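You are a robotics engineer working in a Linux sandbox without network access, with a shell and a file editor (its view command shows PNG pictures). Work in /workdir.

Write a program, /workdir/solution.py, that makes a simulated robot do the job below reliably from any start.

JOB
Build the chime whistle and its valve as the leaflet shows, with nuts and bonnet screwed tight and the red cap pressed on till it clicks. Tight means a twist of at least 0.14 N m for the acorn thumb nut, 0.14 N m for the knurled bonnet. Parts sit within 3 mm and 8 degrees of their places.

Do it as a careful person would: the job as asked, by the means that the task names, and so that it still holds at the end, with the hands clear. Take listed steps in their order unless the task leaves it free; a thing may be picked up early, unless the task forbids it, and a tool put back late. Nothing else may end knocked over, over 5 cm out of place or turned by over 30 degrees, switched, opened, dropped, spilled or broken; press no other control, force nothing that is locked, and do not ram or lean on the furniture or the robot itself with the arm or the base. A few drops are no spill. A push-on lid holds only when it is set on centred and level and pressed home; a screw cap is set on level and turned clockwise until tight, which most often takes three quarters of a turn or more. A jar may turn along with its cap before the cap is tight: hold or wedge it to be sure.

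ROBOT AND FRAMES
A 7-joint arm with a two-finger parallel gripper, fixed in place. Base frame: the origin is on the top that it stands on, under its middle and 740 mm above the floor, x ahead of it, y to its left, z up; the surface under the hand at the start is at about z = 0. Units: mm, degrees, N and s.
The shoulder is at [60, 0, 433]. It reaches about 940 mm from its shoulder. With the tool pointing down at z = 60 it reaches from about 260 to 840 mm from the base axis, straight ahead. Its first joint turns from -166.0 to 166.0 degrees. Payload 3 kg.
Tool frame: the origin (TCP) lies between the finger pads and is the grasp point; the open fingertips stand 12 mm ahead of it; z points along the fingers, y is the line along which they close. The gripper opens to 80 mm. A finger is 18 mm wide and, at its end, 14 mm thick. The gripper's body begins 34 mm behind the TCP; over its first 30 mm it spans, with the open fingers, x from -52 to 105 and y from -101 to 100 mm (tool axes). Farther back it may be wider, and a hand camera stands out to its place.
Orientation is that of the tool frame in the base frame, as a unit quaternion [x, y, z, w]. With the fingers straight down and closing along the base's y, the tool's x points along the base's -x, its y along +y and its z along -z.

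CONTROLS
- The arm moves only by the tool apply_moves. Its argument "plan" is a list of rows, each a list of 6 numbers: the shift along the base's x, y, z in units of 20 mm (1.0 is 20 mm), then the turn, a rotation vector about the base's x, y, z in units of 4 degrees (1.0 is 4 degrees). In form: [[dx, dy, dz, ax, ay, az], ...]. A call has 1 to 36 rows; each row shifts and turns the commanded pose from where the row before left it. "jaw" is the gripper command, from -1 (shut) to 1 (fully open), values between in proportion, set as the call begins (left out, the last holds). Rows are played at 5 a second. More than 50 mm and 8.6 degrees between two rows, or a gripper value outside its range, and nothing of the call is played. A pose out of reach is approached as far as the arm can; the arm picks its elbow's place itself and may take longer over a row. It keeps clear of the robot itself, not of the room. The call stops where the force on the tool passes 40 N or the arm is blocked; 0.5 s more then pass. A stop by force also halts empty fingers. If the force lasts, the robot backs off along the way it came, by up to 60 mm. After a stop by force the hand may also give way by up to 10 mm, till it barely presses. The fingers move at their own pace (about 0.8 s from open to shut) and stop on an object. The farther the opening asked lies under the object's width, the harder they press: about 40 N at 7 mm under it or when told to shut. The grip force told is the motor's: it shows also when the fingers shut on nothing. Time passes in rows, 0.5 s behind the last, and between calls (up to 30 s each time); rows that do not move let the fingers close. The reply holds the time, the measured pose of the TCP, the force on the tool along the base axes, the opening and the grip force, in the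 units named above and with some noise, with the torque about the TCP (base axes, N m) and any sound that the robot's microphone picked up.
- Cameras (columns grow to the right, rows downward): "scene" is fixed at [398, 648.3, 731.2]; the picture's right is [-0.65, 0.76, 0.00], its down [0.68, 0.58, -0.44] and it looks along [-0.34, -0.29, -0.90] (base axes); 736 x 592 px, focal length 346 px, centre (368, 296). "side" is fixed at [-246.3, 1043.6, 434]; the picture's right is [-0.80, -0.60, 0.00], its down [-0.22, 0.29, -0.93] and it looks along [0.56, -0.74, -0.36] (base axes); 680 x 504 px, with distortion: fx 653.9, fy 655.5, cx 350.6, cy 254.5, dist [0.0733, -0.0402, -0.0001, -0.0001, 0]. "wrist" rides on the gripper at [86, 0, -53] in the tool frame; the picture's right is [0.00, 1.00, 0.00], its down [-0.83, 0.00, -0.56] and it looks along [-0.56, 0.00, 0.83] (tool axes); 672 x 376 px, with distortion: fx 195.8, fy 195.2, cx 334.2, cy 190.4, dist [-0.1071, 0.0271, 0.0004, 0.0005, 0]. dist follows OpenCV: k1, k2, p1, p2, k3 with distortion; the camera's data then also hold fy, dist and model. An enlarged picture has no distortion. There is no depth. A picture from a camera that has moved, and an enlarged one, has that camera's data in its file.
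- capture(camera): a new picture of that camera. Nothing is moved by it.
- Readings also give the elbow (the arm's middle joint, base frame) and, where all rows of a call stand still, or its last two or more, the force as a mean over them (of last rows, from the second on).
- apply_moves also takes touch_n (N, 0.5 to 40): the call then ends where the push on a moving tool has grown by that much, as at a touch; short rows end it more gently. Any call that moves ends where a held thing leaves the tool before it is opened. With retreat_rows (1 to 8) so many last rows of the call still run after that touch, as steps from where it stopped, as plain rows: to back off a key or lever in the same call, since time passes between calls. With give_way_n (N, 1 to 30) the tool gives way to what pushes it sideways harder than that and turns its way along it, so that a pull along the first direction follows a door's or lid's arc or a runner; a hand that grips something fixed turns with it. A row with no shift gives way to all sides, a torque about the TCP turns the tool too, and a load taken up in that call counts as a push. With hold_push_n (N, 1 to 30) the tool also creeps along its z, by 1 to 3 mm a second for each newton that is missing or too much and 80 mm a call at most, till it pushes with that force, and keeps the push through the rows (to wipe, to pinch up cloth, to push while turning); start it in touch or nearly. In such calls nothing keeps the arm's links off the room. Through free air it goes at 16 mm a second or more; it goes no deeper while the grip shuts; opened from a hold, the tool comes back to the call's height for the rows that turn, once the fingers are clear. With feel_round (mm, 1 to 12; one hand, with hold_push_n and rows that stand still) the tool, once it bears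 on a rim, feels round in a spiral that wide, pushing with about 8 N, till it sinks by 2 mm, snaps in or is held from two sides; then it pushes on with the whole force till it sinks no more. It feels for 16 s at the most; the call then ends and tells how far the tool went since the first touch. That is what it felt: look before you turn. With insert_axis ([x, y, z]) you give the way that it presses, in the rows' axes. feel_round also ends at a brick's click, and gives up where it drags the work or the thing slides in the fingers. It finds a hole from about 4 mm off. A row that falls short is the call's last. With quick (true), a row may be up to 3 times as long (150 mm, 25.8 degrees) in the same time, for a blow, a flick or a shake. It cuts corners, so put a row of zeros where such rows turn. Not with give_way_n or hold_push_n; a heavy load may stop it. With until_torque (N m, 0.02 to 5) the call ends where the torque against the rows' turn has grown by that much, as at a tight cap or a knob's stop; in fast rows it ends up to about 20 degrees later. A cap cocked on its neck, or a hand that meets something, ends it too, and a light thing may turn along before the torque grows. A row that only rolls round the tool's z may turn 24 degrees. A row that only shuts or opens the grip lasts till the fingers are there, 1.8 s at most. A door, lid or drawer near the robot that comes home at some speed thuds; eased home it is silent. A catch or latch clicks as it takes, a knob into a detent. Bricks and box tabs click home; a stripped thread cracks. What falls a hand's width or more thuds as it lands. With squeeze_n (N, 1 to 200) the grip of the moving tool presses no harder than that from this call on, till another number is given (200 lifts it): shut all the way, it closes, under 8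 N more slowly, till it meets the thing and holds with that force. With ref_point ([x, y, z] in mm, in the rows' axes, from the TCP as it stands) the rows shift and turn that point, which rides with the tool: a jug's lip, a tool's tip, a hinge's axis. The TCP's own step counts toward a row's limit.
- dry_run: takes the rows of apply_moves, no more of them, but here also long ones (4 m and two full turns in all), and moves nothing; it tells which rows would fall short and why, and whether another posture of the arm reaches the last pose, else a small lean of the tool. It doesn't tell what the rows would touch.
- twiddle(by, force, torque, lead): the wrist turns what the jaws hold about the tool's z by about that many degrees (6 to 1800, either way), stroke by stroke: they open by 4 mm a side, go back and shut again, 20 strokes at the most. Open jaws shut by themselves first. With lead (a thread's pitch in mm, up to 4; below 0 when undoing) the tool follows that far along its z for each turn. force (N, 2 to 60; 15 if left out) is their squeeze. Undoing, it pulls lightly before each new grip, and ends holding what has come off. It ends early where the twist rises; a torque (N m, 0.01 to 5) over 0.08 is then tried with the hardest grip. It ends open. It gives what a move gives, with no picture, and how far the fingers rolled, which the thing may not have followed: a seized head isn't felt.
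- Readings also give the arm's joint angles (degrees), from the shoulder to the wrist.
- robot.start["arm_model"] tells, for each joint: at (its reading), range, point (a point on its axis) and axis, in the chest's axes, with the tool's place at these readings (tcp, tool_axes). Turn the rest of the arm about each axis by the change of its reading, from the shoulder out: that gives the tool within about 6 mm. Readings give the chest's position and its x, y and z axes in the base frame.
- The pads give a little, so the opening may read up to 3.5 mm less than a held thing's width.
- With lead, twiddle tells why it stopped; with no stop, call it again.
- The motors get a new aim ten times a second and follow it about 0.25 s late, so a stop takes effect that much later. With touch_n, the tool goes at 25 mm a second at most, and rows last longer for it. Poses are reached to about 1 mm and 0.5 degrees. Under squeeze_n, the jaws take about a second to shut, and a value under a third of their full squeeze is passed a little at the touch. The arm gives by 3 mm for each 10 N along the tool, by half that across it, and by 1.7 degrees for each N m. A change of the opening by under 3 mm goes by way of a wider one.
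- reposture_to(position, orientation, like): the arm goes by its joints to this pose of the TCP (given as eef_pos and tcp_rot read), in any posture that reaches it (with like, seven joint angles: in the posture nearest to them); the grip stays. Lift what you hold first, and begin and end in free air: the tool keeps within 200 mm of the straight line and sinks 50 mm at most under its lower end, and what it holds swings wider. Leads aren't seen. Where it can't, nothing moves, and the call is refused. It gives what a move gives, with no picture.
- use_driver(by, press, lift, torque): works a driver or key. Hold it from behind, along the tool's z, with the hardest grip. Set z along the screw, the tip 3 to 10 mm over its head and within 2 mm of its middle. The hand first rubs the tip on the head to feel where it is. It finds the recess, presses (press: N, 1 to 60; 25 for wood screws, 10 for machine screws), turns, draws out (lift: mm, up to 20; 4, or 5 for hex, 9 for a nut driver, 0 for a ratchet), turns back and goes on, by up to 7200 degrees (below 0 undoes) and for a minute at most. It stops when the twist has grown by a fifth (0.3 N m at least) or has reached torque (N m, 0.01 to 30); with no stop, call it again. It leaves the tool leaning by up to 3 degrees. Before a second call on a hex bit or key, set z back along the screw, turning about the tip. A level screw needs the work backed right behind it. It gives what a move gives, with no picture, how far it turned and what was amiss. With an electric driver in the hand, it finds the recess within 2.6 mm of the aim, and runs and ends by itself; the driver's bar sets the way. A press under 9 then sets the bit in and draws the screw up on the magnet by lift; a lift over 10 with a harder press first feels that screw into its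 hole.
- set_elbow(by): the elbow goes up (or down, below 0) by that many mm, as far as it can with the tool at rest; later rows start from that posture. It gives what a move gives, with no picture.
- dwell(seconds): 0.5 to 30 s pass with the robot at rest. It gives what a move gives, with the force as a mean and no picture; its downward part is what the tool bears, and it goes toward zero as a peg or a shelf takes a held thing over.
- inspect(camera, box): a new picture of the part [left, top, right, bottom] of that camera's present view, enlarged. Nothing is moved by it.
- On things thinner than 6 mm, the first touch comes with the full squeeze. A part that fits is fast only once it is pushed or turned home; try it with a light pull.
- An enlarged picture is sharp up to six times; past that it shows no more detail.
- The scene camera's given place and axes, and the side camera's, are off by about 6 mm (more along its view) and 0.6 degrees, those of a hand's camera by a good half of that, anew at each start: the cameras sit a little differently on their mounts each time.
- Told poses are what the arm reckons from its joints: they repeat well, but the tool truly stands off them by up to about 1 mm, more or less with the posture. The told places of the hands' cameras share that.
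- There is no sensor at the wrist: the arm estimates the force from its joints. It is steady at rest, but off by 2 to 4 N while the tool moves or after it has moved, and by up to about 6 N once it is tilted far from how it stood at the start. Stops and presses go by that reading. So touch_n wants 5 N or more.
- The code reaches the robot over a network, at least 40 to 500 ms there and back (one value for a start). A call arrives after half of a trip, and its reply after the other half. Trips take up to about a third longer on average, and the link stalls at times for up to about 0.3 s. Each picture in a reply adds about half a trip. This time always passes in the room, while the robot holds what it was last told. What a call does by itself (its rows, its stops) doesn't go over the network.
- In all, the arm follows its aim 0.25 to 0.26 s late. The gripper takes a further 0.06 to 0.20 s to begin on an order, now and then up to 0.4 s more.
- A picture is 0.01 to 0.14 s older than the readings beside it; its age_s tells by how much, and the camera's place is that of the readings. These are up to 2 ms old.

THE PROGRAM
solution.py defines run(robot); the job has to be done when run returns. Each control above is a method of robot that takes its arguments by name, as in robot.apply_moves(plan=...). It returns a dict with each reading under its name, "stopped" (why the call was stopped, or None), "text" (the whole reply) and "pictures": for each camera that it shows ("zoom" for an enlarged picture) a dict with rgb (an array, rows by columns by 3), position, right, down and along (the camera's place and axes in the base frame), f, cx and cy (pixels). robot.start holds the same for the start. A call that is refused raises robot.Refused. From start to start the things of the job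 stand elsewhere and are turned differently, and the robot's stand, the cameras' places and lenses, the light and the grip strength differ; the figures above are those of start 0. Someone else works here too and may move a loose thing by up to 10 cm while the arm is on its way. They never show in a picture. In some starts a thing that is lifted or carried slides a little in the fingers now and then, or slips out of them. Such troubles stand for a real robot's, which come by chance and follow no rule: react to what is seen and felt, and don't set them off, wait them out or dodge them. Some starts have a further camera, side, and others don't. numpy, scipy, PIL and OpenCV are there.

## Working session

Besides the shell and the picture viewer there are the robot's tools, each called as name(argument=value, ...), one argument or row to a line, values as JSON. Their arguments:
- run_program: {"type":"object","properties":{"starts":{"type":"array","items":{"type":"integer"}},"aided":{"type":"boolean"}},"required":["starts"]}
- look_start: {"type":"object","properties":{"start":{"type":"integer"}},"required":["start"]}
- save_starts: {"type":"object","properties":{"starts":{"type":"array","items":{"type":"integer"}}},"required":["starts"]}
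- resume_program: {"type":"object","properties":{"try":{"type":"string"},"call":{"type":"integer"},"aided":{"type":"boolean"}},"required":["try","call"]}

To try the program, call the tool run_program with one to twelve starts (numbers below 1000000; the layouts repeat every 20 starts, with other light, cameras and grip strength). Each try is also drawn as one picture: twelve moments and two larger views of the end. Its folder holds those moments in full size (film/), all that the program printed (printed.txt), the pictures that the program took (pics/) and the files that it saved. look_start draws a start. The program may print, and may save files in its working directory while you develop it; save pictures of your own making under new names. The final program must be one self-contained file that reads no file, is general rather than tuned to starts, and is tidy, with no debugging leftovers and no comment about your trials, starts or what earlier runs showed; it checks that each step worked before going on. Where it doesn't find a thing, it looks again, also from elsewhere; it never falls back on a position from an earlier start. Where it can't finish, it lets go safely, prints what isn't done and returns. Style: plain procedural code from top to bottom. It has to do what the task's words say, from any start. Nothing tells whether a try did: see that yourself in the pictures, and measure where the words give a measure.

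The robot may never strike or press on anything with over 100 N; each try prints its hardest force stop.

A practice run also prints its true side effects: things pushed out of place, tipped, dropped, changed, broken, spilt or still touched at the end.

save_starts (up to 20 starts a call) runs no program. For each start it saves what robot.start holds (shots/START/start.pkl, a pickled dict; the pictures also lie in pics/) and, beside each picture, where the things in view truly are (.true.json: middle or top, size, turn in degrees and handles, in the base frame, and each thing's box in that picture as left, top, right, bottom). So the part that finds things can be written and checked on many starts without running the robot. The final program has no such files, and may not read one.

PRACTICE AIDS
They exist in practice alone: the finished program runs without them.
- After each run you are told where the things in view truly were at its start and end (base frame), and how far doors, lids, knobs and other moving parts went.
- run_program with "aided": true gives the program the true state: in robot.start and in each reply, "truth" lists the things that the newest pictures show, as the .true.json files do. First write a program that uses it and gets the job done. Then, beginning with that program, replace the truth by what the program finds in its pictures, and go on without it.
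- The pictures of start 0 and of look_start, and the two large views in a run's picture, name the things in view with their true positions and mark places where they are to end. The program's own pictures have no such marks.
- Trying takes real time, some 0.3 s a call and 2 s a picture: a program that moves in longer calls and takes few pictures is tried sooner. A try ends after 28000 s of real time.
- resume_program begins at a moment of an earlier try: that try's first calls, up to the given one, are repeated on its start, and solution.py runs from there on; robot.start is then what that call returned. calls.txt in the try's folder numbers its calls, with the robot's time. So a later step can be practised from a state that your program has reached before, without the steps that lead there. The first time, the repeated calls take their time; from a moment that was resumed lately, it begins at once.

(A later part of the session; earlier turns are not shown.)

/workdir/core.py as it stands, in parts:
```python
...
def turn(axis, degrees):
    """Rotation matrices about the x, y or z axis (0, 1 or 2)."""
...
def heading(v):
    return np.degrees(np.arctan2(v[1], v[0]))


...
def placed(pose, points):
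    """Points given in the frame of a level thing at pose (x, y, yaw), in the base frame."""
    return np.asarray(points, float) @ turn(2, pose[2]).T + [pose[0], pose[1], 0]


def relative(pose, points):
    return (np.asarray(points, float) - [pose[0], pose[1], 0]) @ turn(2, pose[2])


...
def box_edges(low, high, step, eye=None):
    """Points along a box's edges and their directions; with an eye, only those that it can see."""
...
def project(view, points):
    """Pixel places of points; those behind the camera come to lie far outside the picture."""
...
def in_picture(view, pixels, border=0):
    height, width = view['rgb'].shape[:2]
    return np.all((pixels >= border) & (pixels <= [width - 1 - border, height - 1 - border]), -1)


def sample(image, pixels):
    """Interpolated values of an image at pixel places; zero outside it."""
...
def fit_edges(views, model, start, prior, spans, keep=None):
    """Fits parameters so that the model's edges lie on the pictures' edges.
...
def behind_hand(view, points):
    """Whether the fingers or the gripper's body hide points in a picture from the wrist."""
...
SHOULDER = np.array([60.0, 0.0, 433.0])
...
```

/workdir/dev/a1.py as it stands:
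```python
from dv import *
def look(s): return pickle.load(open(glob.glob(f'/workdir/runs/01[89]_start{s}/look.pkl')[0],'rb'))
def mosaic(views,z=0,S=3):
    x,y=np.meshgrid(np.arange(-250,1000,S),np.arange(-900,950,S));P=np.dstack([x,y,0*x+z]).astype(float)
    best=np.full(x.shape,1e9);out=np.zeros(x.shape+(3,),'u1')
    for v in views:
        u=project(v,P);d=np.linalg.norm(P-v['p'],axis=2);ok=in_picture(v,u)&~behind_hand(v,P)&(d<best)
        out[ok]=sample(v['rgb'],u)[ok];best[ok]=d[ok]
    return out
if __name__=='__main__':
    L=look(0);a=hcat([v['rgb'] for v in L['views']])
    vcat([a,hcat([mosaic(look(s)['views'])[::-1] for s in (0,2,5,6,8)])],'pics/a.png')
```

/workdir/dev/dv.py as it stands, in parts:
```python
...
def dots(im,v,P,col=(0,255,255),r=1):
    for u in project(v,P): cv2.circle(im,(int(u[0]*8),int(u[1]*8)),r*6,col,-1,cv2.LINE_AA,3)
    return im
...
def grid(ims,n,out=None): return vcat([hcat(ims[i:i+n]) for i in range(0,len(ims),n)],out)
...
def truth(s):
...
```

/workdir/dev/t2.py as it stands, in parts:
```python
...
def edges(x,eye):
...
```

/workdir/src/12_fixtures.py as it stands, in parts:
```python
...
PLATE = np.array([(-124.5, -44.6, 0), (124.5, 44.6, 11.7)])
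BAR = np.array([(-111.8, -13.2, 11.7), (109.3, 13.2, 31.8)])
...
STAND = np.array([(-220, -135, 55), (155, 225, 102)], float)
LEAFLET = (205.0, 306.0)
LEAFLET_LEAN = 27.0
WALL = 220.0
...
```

View /workdir/pics/a.png

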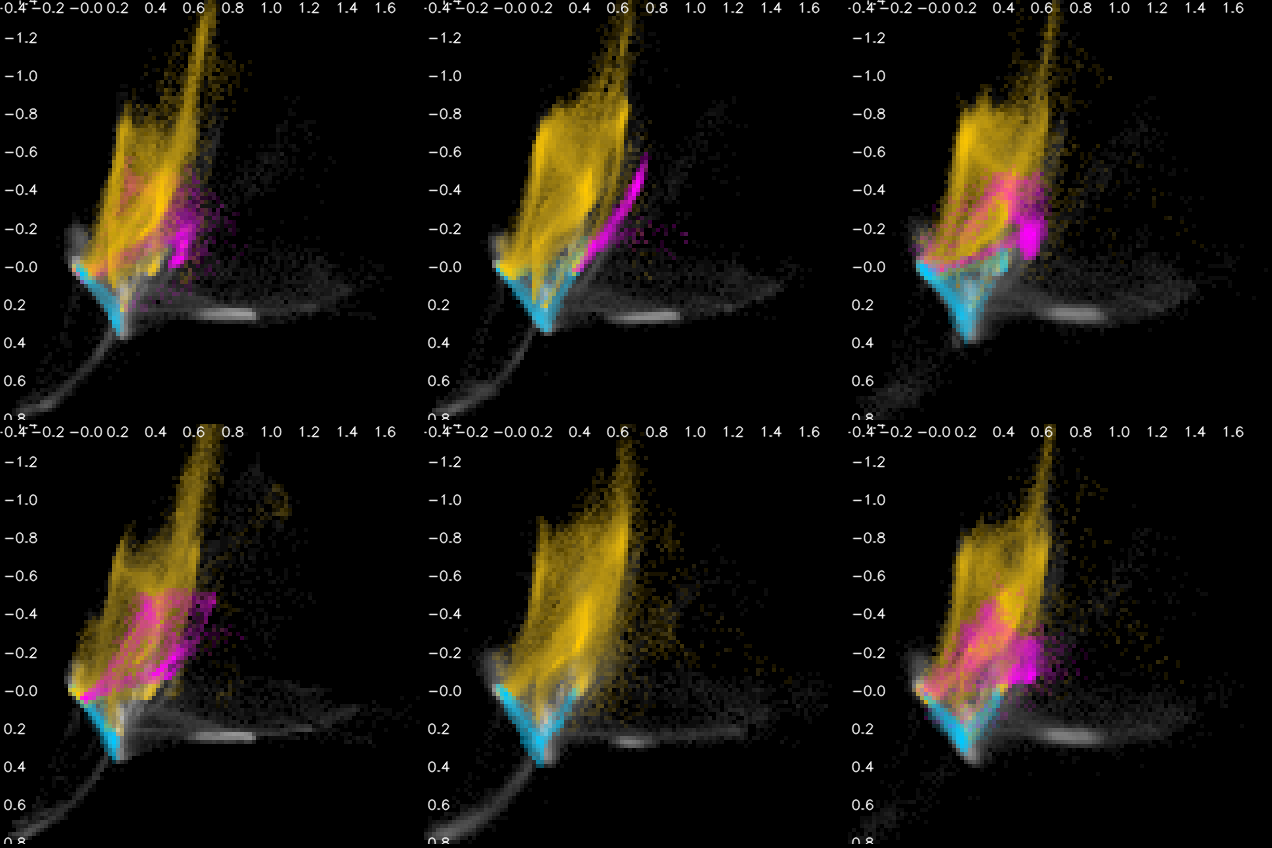

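```bash
cd /workdir; cat build.sh; cat > src/32_colour.py <<'E'
# ---------------------------------------------------------------- colours

def ramp(values, zero, one):
    return np.clip((values - zero) / (one - zero), 0, 1)


def chroma(rgb):
    """Red and blue against green, and green itself, as logarithms."""
    log = np.log(cv2.GaussianBlur(rgb.astype(np.float32), (0, 0), 0.9) + 6)
    return np.dstack([log[..., 0] - log[..., 1], log[..., 2] - log[..., 1], log[..., 1]])


def table_colour(views):
    """The colour of the green table top, against which all other colours are told."""
    tones = np.vstack([chroma(view['rgb'])[::3, ::3].reshape(-1, 3) for view in views])
    return np.median(tones[(tones[:, 0] + tones[:, 1] < -0.2) & (tones[:, 0] < -0.07)], 0).astype(np.float32)


def colours(cell, view):
    """How much each pixel looks like each material, from 0 to 1."""
    if 'colours' not in view:
        red, blue, light = np.moveaxis(chroma(view['rgb']) - cell['green'], 2, 0)
        yellow = ramp(blue, -0.11, -0.22) * ramp(red, 0.0, 0.08)
        plain = ramp(blue, 0.16, 0.07) * (1 - yellow)
        grey = ramp(blue, 0.07, 0.16) * ramp(red, 0.48, 0.34)
        rust = ramp(red, 0.47, 0.55) * ramp(blue, 0.04, -0.04)
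        view['colours'] = dict(table=plain * ramp(red, 0.22, 0.1), wood=plain * ramp(red, 0.22, 0.32) * (1 - rust), grey=grey,
                               paper=grey * ramp(light, -0.15, 0.1), steel=grey * ramp(light, -1.1, -0.6), brass=np.maximum(yellow, rust),
                               copper=np.maximum(yellow, rust), red=ramp(red, 0.55, 0.9) * ramp(blue, -0.2, -0.05))
    return view['colours']
E
cat > src/45_furniture.py <<'E'
# ---------------------------------------------------------------- finding the big things

def from_above(cell, views, colour, z):
    """A map of one material at height z, put together from several pictures."""
    points = np.dstack([MAP, np.full(MAP.shape[:2], float(z))])
    total, weights = 0, 1e-6
    for view in views:
        pixels = project(view, points)
        weight = (in_picture(view, pixels, 1) & ~behind_hand(view, points)) * (600 / np.linalg.norm(points - view['p'], axis=2)) ** 6
        total, weights = total + weight * sample(colours(cell, view)[colour], pixels), weights + weight
    return (total / weights).astype(np.float32)


def best_place(patches, yaws, allowed):
    """The pose (x, y, yaw) at which rectangular patches, each with its own map, add up to most."""
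    count = int(max(np.hypot(*np.abs(box).max(0)) for _, box in patches) / MAP_STEP) + 1
    offsets = MAP_STEP * np.dstack(np.meshgrid(*[np.arange(-count, count + 1)] * 2))
    best = (-np.inf, None)
    for yaw in yaws:
        local, score = offsets @ turn(2, yaw)[:2, :2], np.where(allowed, 0, -99)
        for layer, (low, high) in patches:
            inside = np.all((local > low) & (local < high), 2).astype(np.float32)
            score = score + cv2.filter2D(layer, -1, inside / inside.sum(), borderType=cv2.BORDER_CONSTANT) / len(patches)
        if score.max() > best[0]:
            best = score.max(), np.append(MAP.reshape(-1, 2)[score.argmax()], yaw)
    return best


def strips(half_x, half_y, inner, outer):
    """Four strips along the sides of a rectangle, from inner to outer mm outside it."""
    return [np.array(box) * side for side in (1, -1) for box in (
        [(half_x + inner, -half_y), (half_x + outer, half_y)][::side], [(-half_x, half_y + inner), (half_x, half_y + outer)][::side])]


def near(place, reach):
    return np.linalg.norm(MAP - place[:2], axis=2) < reach


def fit_frame(views, pose, low, high, lean, spans):
    """Fits the pose of a rectangle, which may lean about its own y axis, to the pictures' edges."""
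    points, tangents = (column @ turn(1, lean).T for column in box_edges(low, high, 8))

    def model(view, values):
        return placed(values, points), tangents @ turn(2, values[2]).T, lambda other: project(view, placed(other, points))
    return fit_edges(views, model, pose, [10, 10, 3], spans)[:2]
E
cat >> src/12_fixtures.py <<'E'
MAP_STEP = 5.0
MAP = np.dstack(np.meshgrid(np.arange(-500, 1000, MAP_STEP), np.arange(-950, 950, MAP_STEP)))
E
sh build.sh; cat > dev/a3.py <<'E'
from a1 import *
ims=[]
for s in range(12):
    V=look(s)['views'];cell=dict(green=table_colour(V));t=time.time()
    M={k:from_above(cell,V,k,z) for k,z in dict(table=0,wood=10,grey=11,paper=0,brass=30).items()};ground=M['table']+M['wood']
    sc,p=best_place([(M['grey'],b) for b in strips(124,44,-20,-3)[1::2]]+[(M['brass'],np.array([(-110,-11),(80,11)]))]*2+[(ground,b) for b in strips(124,44,6,22)],np.arange(0,180,5),near(SHOULDER,800))
    m=[x for x in truth(s) if x['name']=='manifold'][0]
    n,lab,st,_=cv2.connectedComponentsWithStats(cv2.morphologyEx((M['wood']>.5).astype('u1'),cv2.MORPH_OPEN,np.ones((3,3))))
    B=[cv2.minAreaRect(MAP[lab==k].astype('f4')) for k in range(1,n) if st[k,4]>600]
    print(s,cell['green'],round(sc,2),p[:2]-m['centre'][:2],(p[2]-m['yaw']+90)%180-90,round(time.time()-t,1),[(np.round(b[0]),np.round(sorted(b[1]))) for b in B])
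    ims.append(np.clip(M['table'][...,None]*[0,120,0]+M['wood'][...,None]*[160,90,50]+M['grey'][...,None]*[40,40,90]+M['paper'][...,None]*160+M['brass'][...,None]*[255,255,0],0,255).astype('u1')[::-1])
grid(ims,6,'pics/a.png')
E
python dev/a3.py
```

```text
cd /workdir; for f in src/*.py; do cat $f; echo; echo; done | cat -s | python3 -c "
import sys,re
t=sys.stdin.read().rstrip()+'\n'
t=re.sub(r'\n+(def |# -{20})',r'\n\n\n\1',t)
t=re.sub(r'(# -{20}[^\n]*)\n+',r'\1\n\n',t)
t=re.sub(r'(\n    [^\n]*)\n\n([A-Z_]+ = )',r'\1\n\n\n\2',t)
print(t,end='')" > core.py
0 [-0.16 -0.2   4.58] 0.93 [1. 4.] 3.0 4.6 [(array([321.,   8.]), array([229., 300.])), (array([320., 583.]), array([220., 296.]))]
1 [-0.15 -0.17  4.55] 0.96 [ 1. -2.] -1.0 4.8 [(array([ 144., -279.]), array([219., 293.])), (array([571., 115.]), array([222., 302.])), (array([-200.,  710.]), array([470., 600.]))]
2 [-0.16 -0.19  4.51] 0.93 [4. 2.] 2.0 5.0 [(array([ 210., -244.]), array([224., 294.])), (array([645., 187.]), array([227., 305.])), (array([-208.,  708.]), array([475., 585.]))]
3 [-0.14 -0.18  4.55] 0.93 [-4.  1.] -1.0 4.3 [(array([304.,  14.]), array([225., 295.])), (array([313., 588.]), array([222., 302.]))]
4 [-0.2  -0.18  4.66] 0.94 [ 0. -2.] -2.0 4.4 [(array([ 230., -224.]), array([220., 302.])), (array([642., 187.]), array([223., 304.])), (array([-210.,  702.]), array([485., 580.]))]
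5 [-0.17 -0.2   4.77] 0.95 [ 5. -2.] 0.0 5.3 [(array([ 111., -331.]), array([219., 309.])), (array([ 690., -323.]), array([224., 301.])), (array([365., 757.]), array([ 375., 1260.]))]
6 [-0.21 -0.17  4.24] 0.96 [-5.  1.] 2.0 5.2 [(array([320., -88.]), array([220., 298.])), (array([316., 486.]), array([219., 299.]))]
7 [-0.19 -0.14  4.83] 0.94 [5. 5.] 0.0 4.5 [(array([  13., -316.]), array([220., 298.])), (array([ 607., -288.]), array([221., 297.])), (array([325., 730.]), array([ 430., 1340.]))]
8 [-0.17 -0.19  4.62] 0.92 [7. 1.] -2.0 4.3 [(array([325., 111.]), array([225., 301.])), (array([318., 690.]), array([225., 299.]))]
9 [-0.18 -0.18  4.87] 0.95 [5. 2.] -3.0 4.6 [(array([ 233., -222.]), array([224., 299.])), (array([645., 188.]), array([222., 302.])), (array([-213.,  710.]), array([470., 575.]))]
10 [-0.17 -0.23  4.73] 0.88 [-3. -1.] 1.0 4.3 [(array([ 229., -207.]), array([220., 303.])), (array([646., 189.]), array([226., 304.])), (array([-195.,  705.]), array([480., 610.]))]
11 [-0.2  -0.19  4.72] 0.95 [2. 5.] -1.0 4.3 [(array([ 168., -290.]), array([221., 296.])), (array([570., 123.]), array([222., 304.])), (array([-198.,  705.]), array([480., 605.]))]
```

View /workdir/pics/a.png

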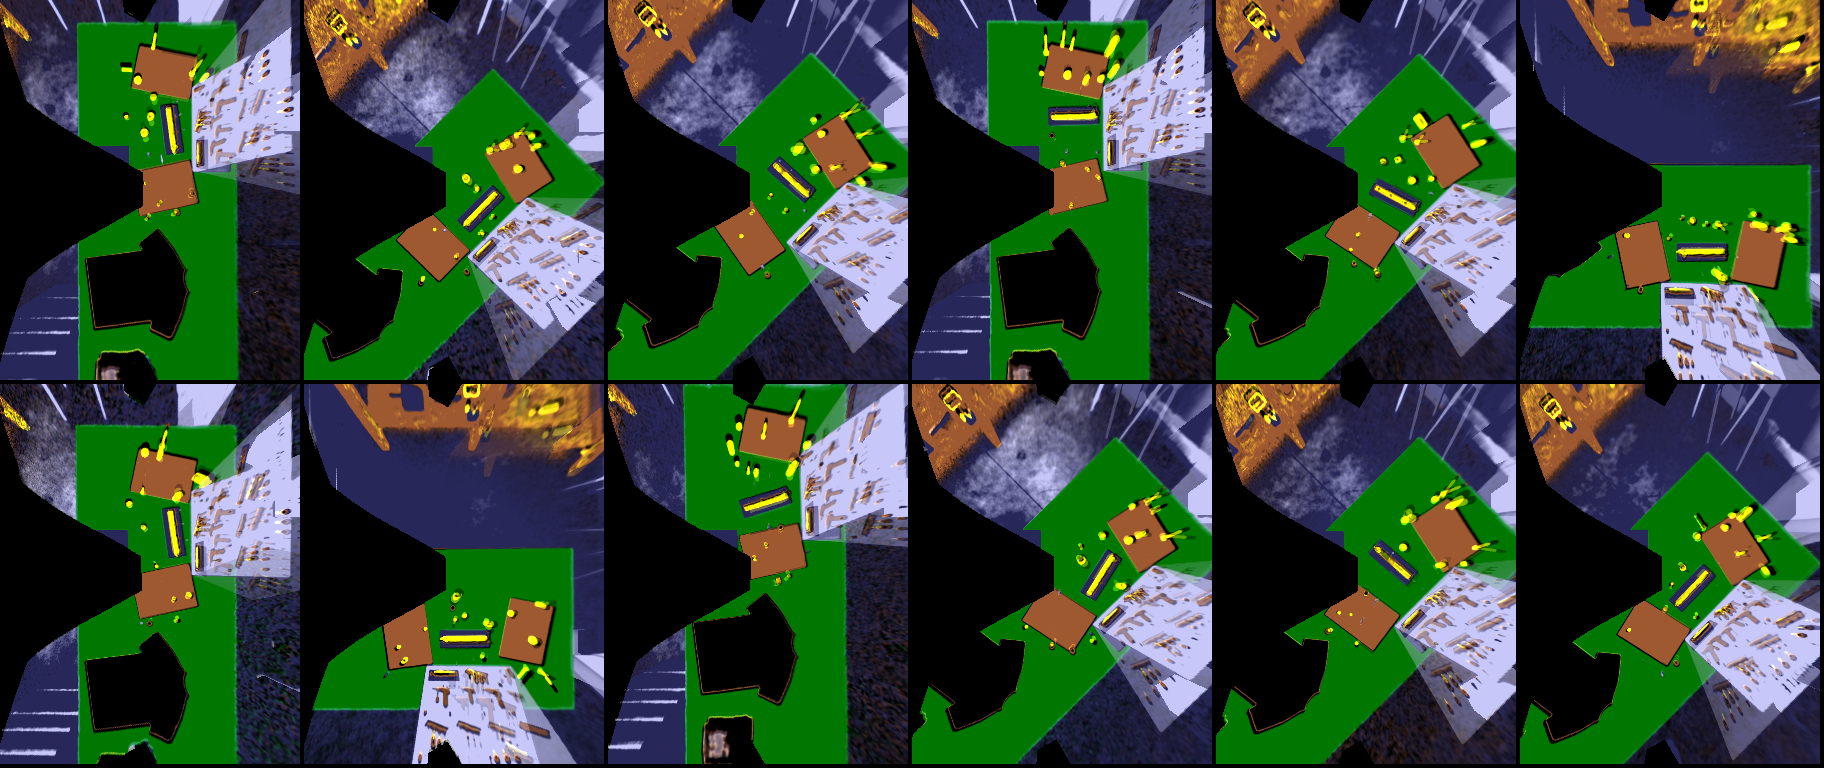

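```bash
cd /workdir; cat >> src/45_furniture.py <<'E'


def find_manifold(cell, views):
    """The manifold's place, with its two ends not yet told apart; None if it is not in the pictures."""
    ground = from_above(cell, views, 'table', 0) + from_above(cell, views, 'wood', 10)
    plate, bar = from_above(cell, views, 'grey', PLATE[1, 2]), from_above(cell, views, 'brass', BAR[1, 2])
    patches = [(plate, box) for box in strips(*PLATE[1, :2], -20, -3)[1::2]] + [(bar, np.array([(-85, -11), (85, 11)]))] * 2
    score, pose = best_place(patches + [(ground, box) for box in strips(*PLATE[1, :2], 6, 22)], np.arange(0, 180, 5), near(SHOULDER, 850))
    return pose if score > 0.7 else None


def find_furniture(cell, views):
    """Finds the leaflet on its easel, the wall behind it and the two boards."""
    table, wood, paper = (from_above(cell, views, *layer) for layer in (('table', 0), ('wood', BOARD[1, 2]), ('paper', 0)))
    ground, half = table + wood, LEAFLET[1, 1]
    patches = [(paper, np.array([(2, y), (22, y + half / 2)])) for y in np.arange(-2, 2) * half / 2]
    patches += [(ground, np.array([(-22, -half), (-3, half)]))] * 3
    patches += [(1 - paper, np.array([(0, y), (15, y + 25)])) for y in (-half - 35, half + 10)]
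    away = heading(cell['manifold'] - SHOULDER)
    score, pose = best_place(patches, away + np.arange(-90, 91, 4), near(cell['manifold'], 450))
    cell['leaflet'] = fit_frame(views, pose, *LEAFLET, LEAFLET_LEAN, [20, 14, 10, 7, 5, 3, 2])[0] if score > 0.6 else None
    patches = [(table, np.array([(-25, -520), (0, 520)])), (1 - ground, np.array([(0, -520), (25, 520)]))]
    behind = placed(pose, [WALL, 0, 0])
    cell['wall'] = best_place(patches, pose[2] + np.arange(-12, 13), near(behind, 130))[1]
    cell['table'], cell['boards'] = ground > 0.5, []
    allowed = near(cell['manifold'], 600)
    for _ in range(2):
        patches = [(wood, box) for box in strips(*BOARD[1, :2], -30, -2)] + [(table, box) for box in strips(*BOARD[1, :2], 2, 16)]
        score, pose = best_place(patches, np.arange(0, 180, 4), allowed)
        if score > 0.55:
            cell['boards'].append(dict(pose=pose, pegs=[]))
            allowed &= ~near(pose, 220)
E
python - <<'E'
import re
t=open('/workdir/src/12_fixtures.py').read()
t=t.replace("LEAFLET = (205.0, 306.0)","BOARD = np.array([(-150, -110, 0), (150, 110, 10)], float)\nLEAFLET = np.array([(0, -205, 0), (0, 205, 306)], float)")
open('/workdir/src/12_fixtures.py','w').write(t)
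E
sh build.sh; cat > dev/a3.py <<'E'
from a1 import *
ims=[]
for s in range(12):
    V=look(s)['views'];cell=dict(green=table_colour(V));t=time.time()
    cell['manifold']=find_manifold(cell,V);find_furniture(cell,V)
    print(s,cell['manifold'],cell['leaflet'],cell['wall'],relative(cell['leaflet'],cell['wall'])[:2],[b['pose'] for b in cell['boards']],round(time.time()-t,1))
    v=V[1 if s not in(5,7) else (0 if heading(V[0]['p'])<0 else 2)];im=v['rgb'].copy()
    dots(im,v,placed(cell['leaflet'],box_edges(*LEAFLET,12)[0]@turn(1,LEAFLET_LEAN).T))
    dots(im,v,placed(cell['wall'],[(0,y,0) for y in range(-900,900,20)]),(255,0,255))
    for b in cell['boards']: dots(im,v,placed(b['pose'],box_edges(*BOARD,12)[0]),(255,255,0))
    ims.append(im[:320])
grid(ims,3,'pics/a.png')
E
python dev/a3.py
```

```text
0 [355. 300. 100.] [454.09 304.9   -0.96] [680.   180.     0.48] [ 227.97 -121.1 ] [array([320., 590., 168.]), array([370., -15., 104.])] 16.5
1 [380. -95.  45.] [ 457.03 -190.28  -44.95] [ 530.   -430.    -44.53] [ 221.  -118.1] [array([ 145., -280.,  136.]), array([570., 115., 124.])] 15.9
2 [415.  45. 140.] [ 535.27 -119.83  -44.22] [ 610.   -365.    -44.78] [ 224.53 -123.61] [array([ 210., -250.,  124.]), array([645., 190., 124.])] 15.4
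3 [305. 365.   0.] [455.55 296.36   0.1 ] [675.   180.     1.13] [ 219.24 -116.74] [array([315., 590., 168.]), array([335.,  60., 104.])] 17.1
4 [395. -40. 150.] [ 533.75 -124.13  -44.48] [ 610.   -360.    -44.81] [ 219.65 -114.88] [array([645., 190., 124.]), array([ 230., -225.,  148.])] 19.0
5 [ 410. -310.    0.] [ 404.95 -470.58  -91.36] [ 285.   -690.    -89.53] [ 222.2  -114.71] [array([ 110., -330.,  104.]), array([ 690., -325.,   76.])] 17.0
6 [365. 205. 100.] [454.44 195.43   0.08] [675.    80.     0.91] [ 220.4  -115.73] [array([315., 490., 168.]), array([320., -90.,  12.])] 23.2
7 [ 305. -325.    0.] [ 315.33 -462.36  -90.3 ] [ 195.   -680.    -89.99] [ 218.27 -119.19] [array([ 610., -290.,   80.]), array([  15., -320.,   96.])] 17.3
8 [290. 355.  15.] [462.74 366.06   1.85] [685.   225.     0.06] [ 217.6  -148.14] [array([320., 690., 168.]), array([325., 110.,  12.])] 17.5
9 [445.  -5.  60.] [ 548.32 -109.33  -45.34] [ 615.   -350.    -44.74] [ 218.05 -121.75] [array([645., 190., 124.]), array([ 235., -225.,  148.])] 16.4
10 [380.  55. 140.] [ 532.21 -120.31  -44.77] [ 615.   -365.    -45.25] [ 231.09 -115.43] [array([645., 190., 124.]), array([ 230., -210.,  144.])] 15.4
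11 [360. -70.  45.] [ 464.03 -181.71  -43.93] [ 540.   -420.    -44.13] [ 220.04 -118.9 ] [array([ 165., -295.,  148.]), array([570., 125., 124.])] 15.7
```

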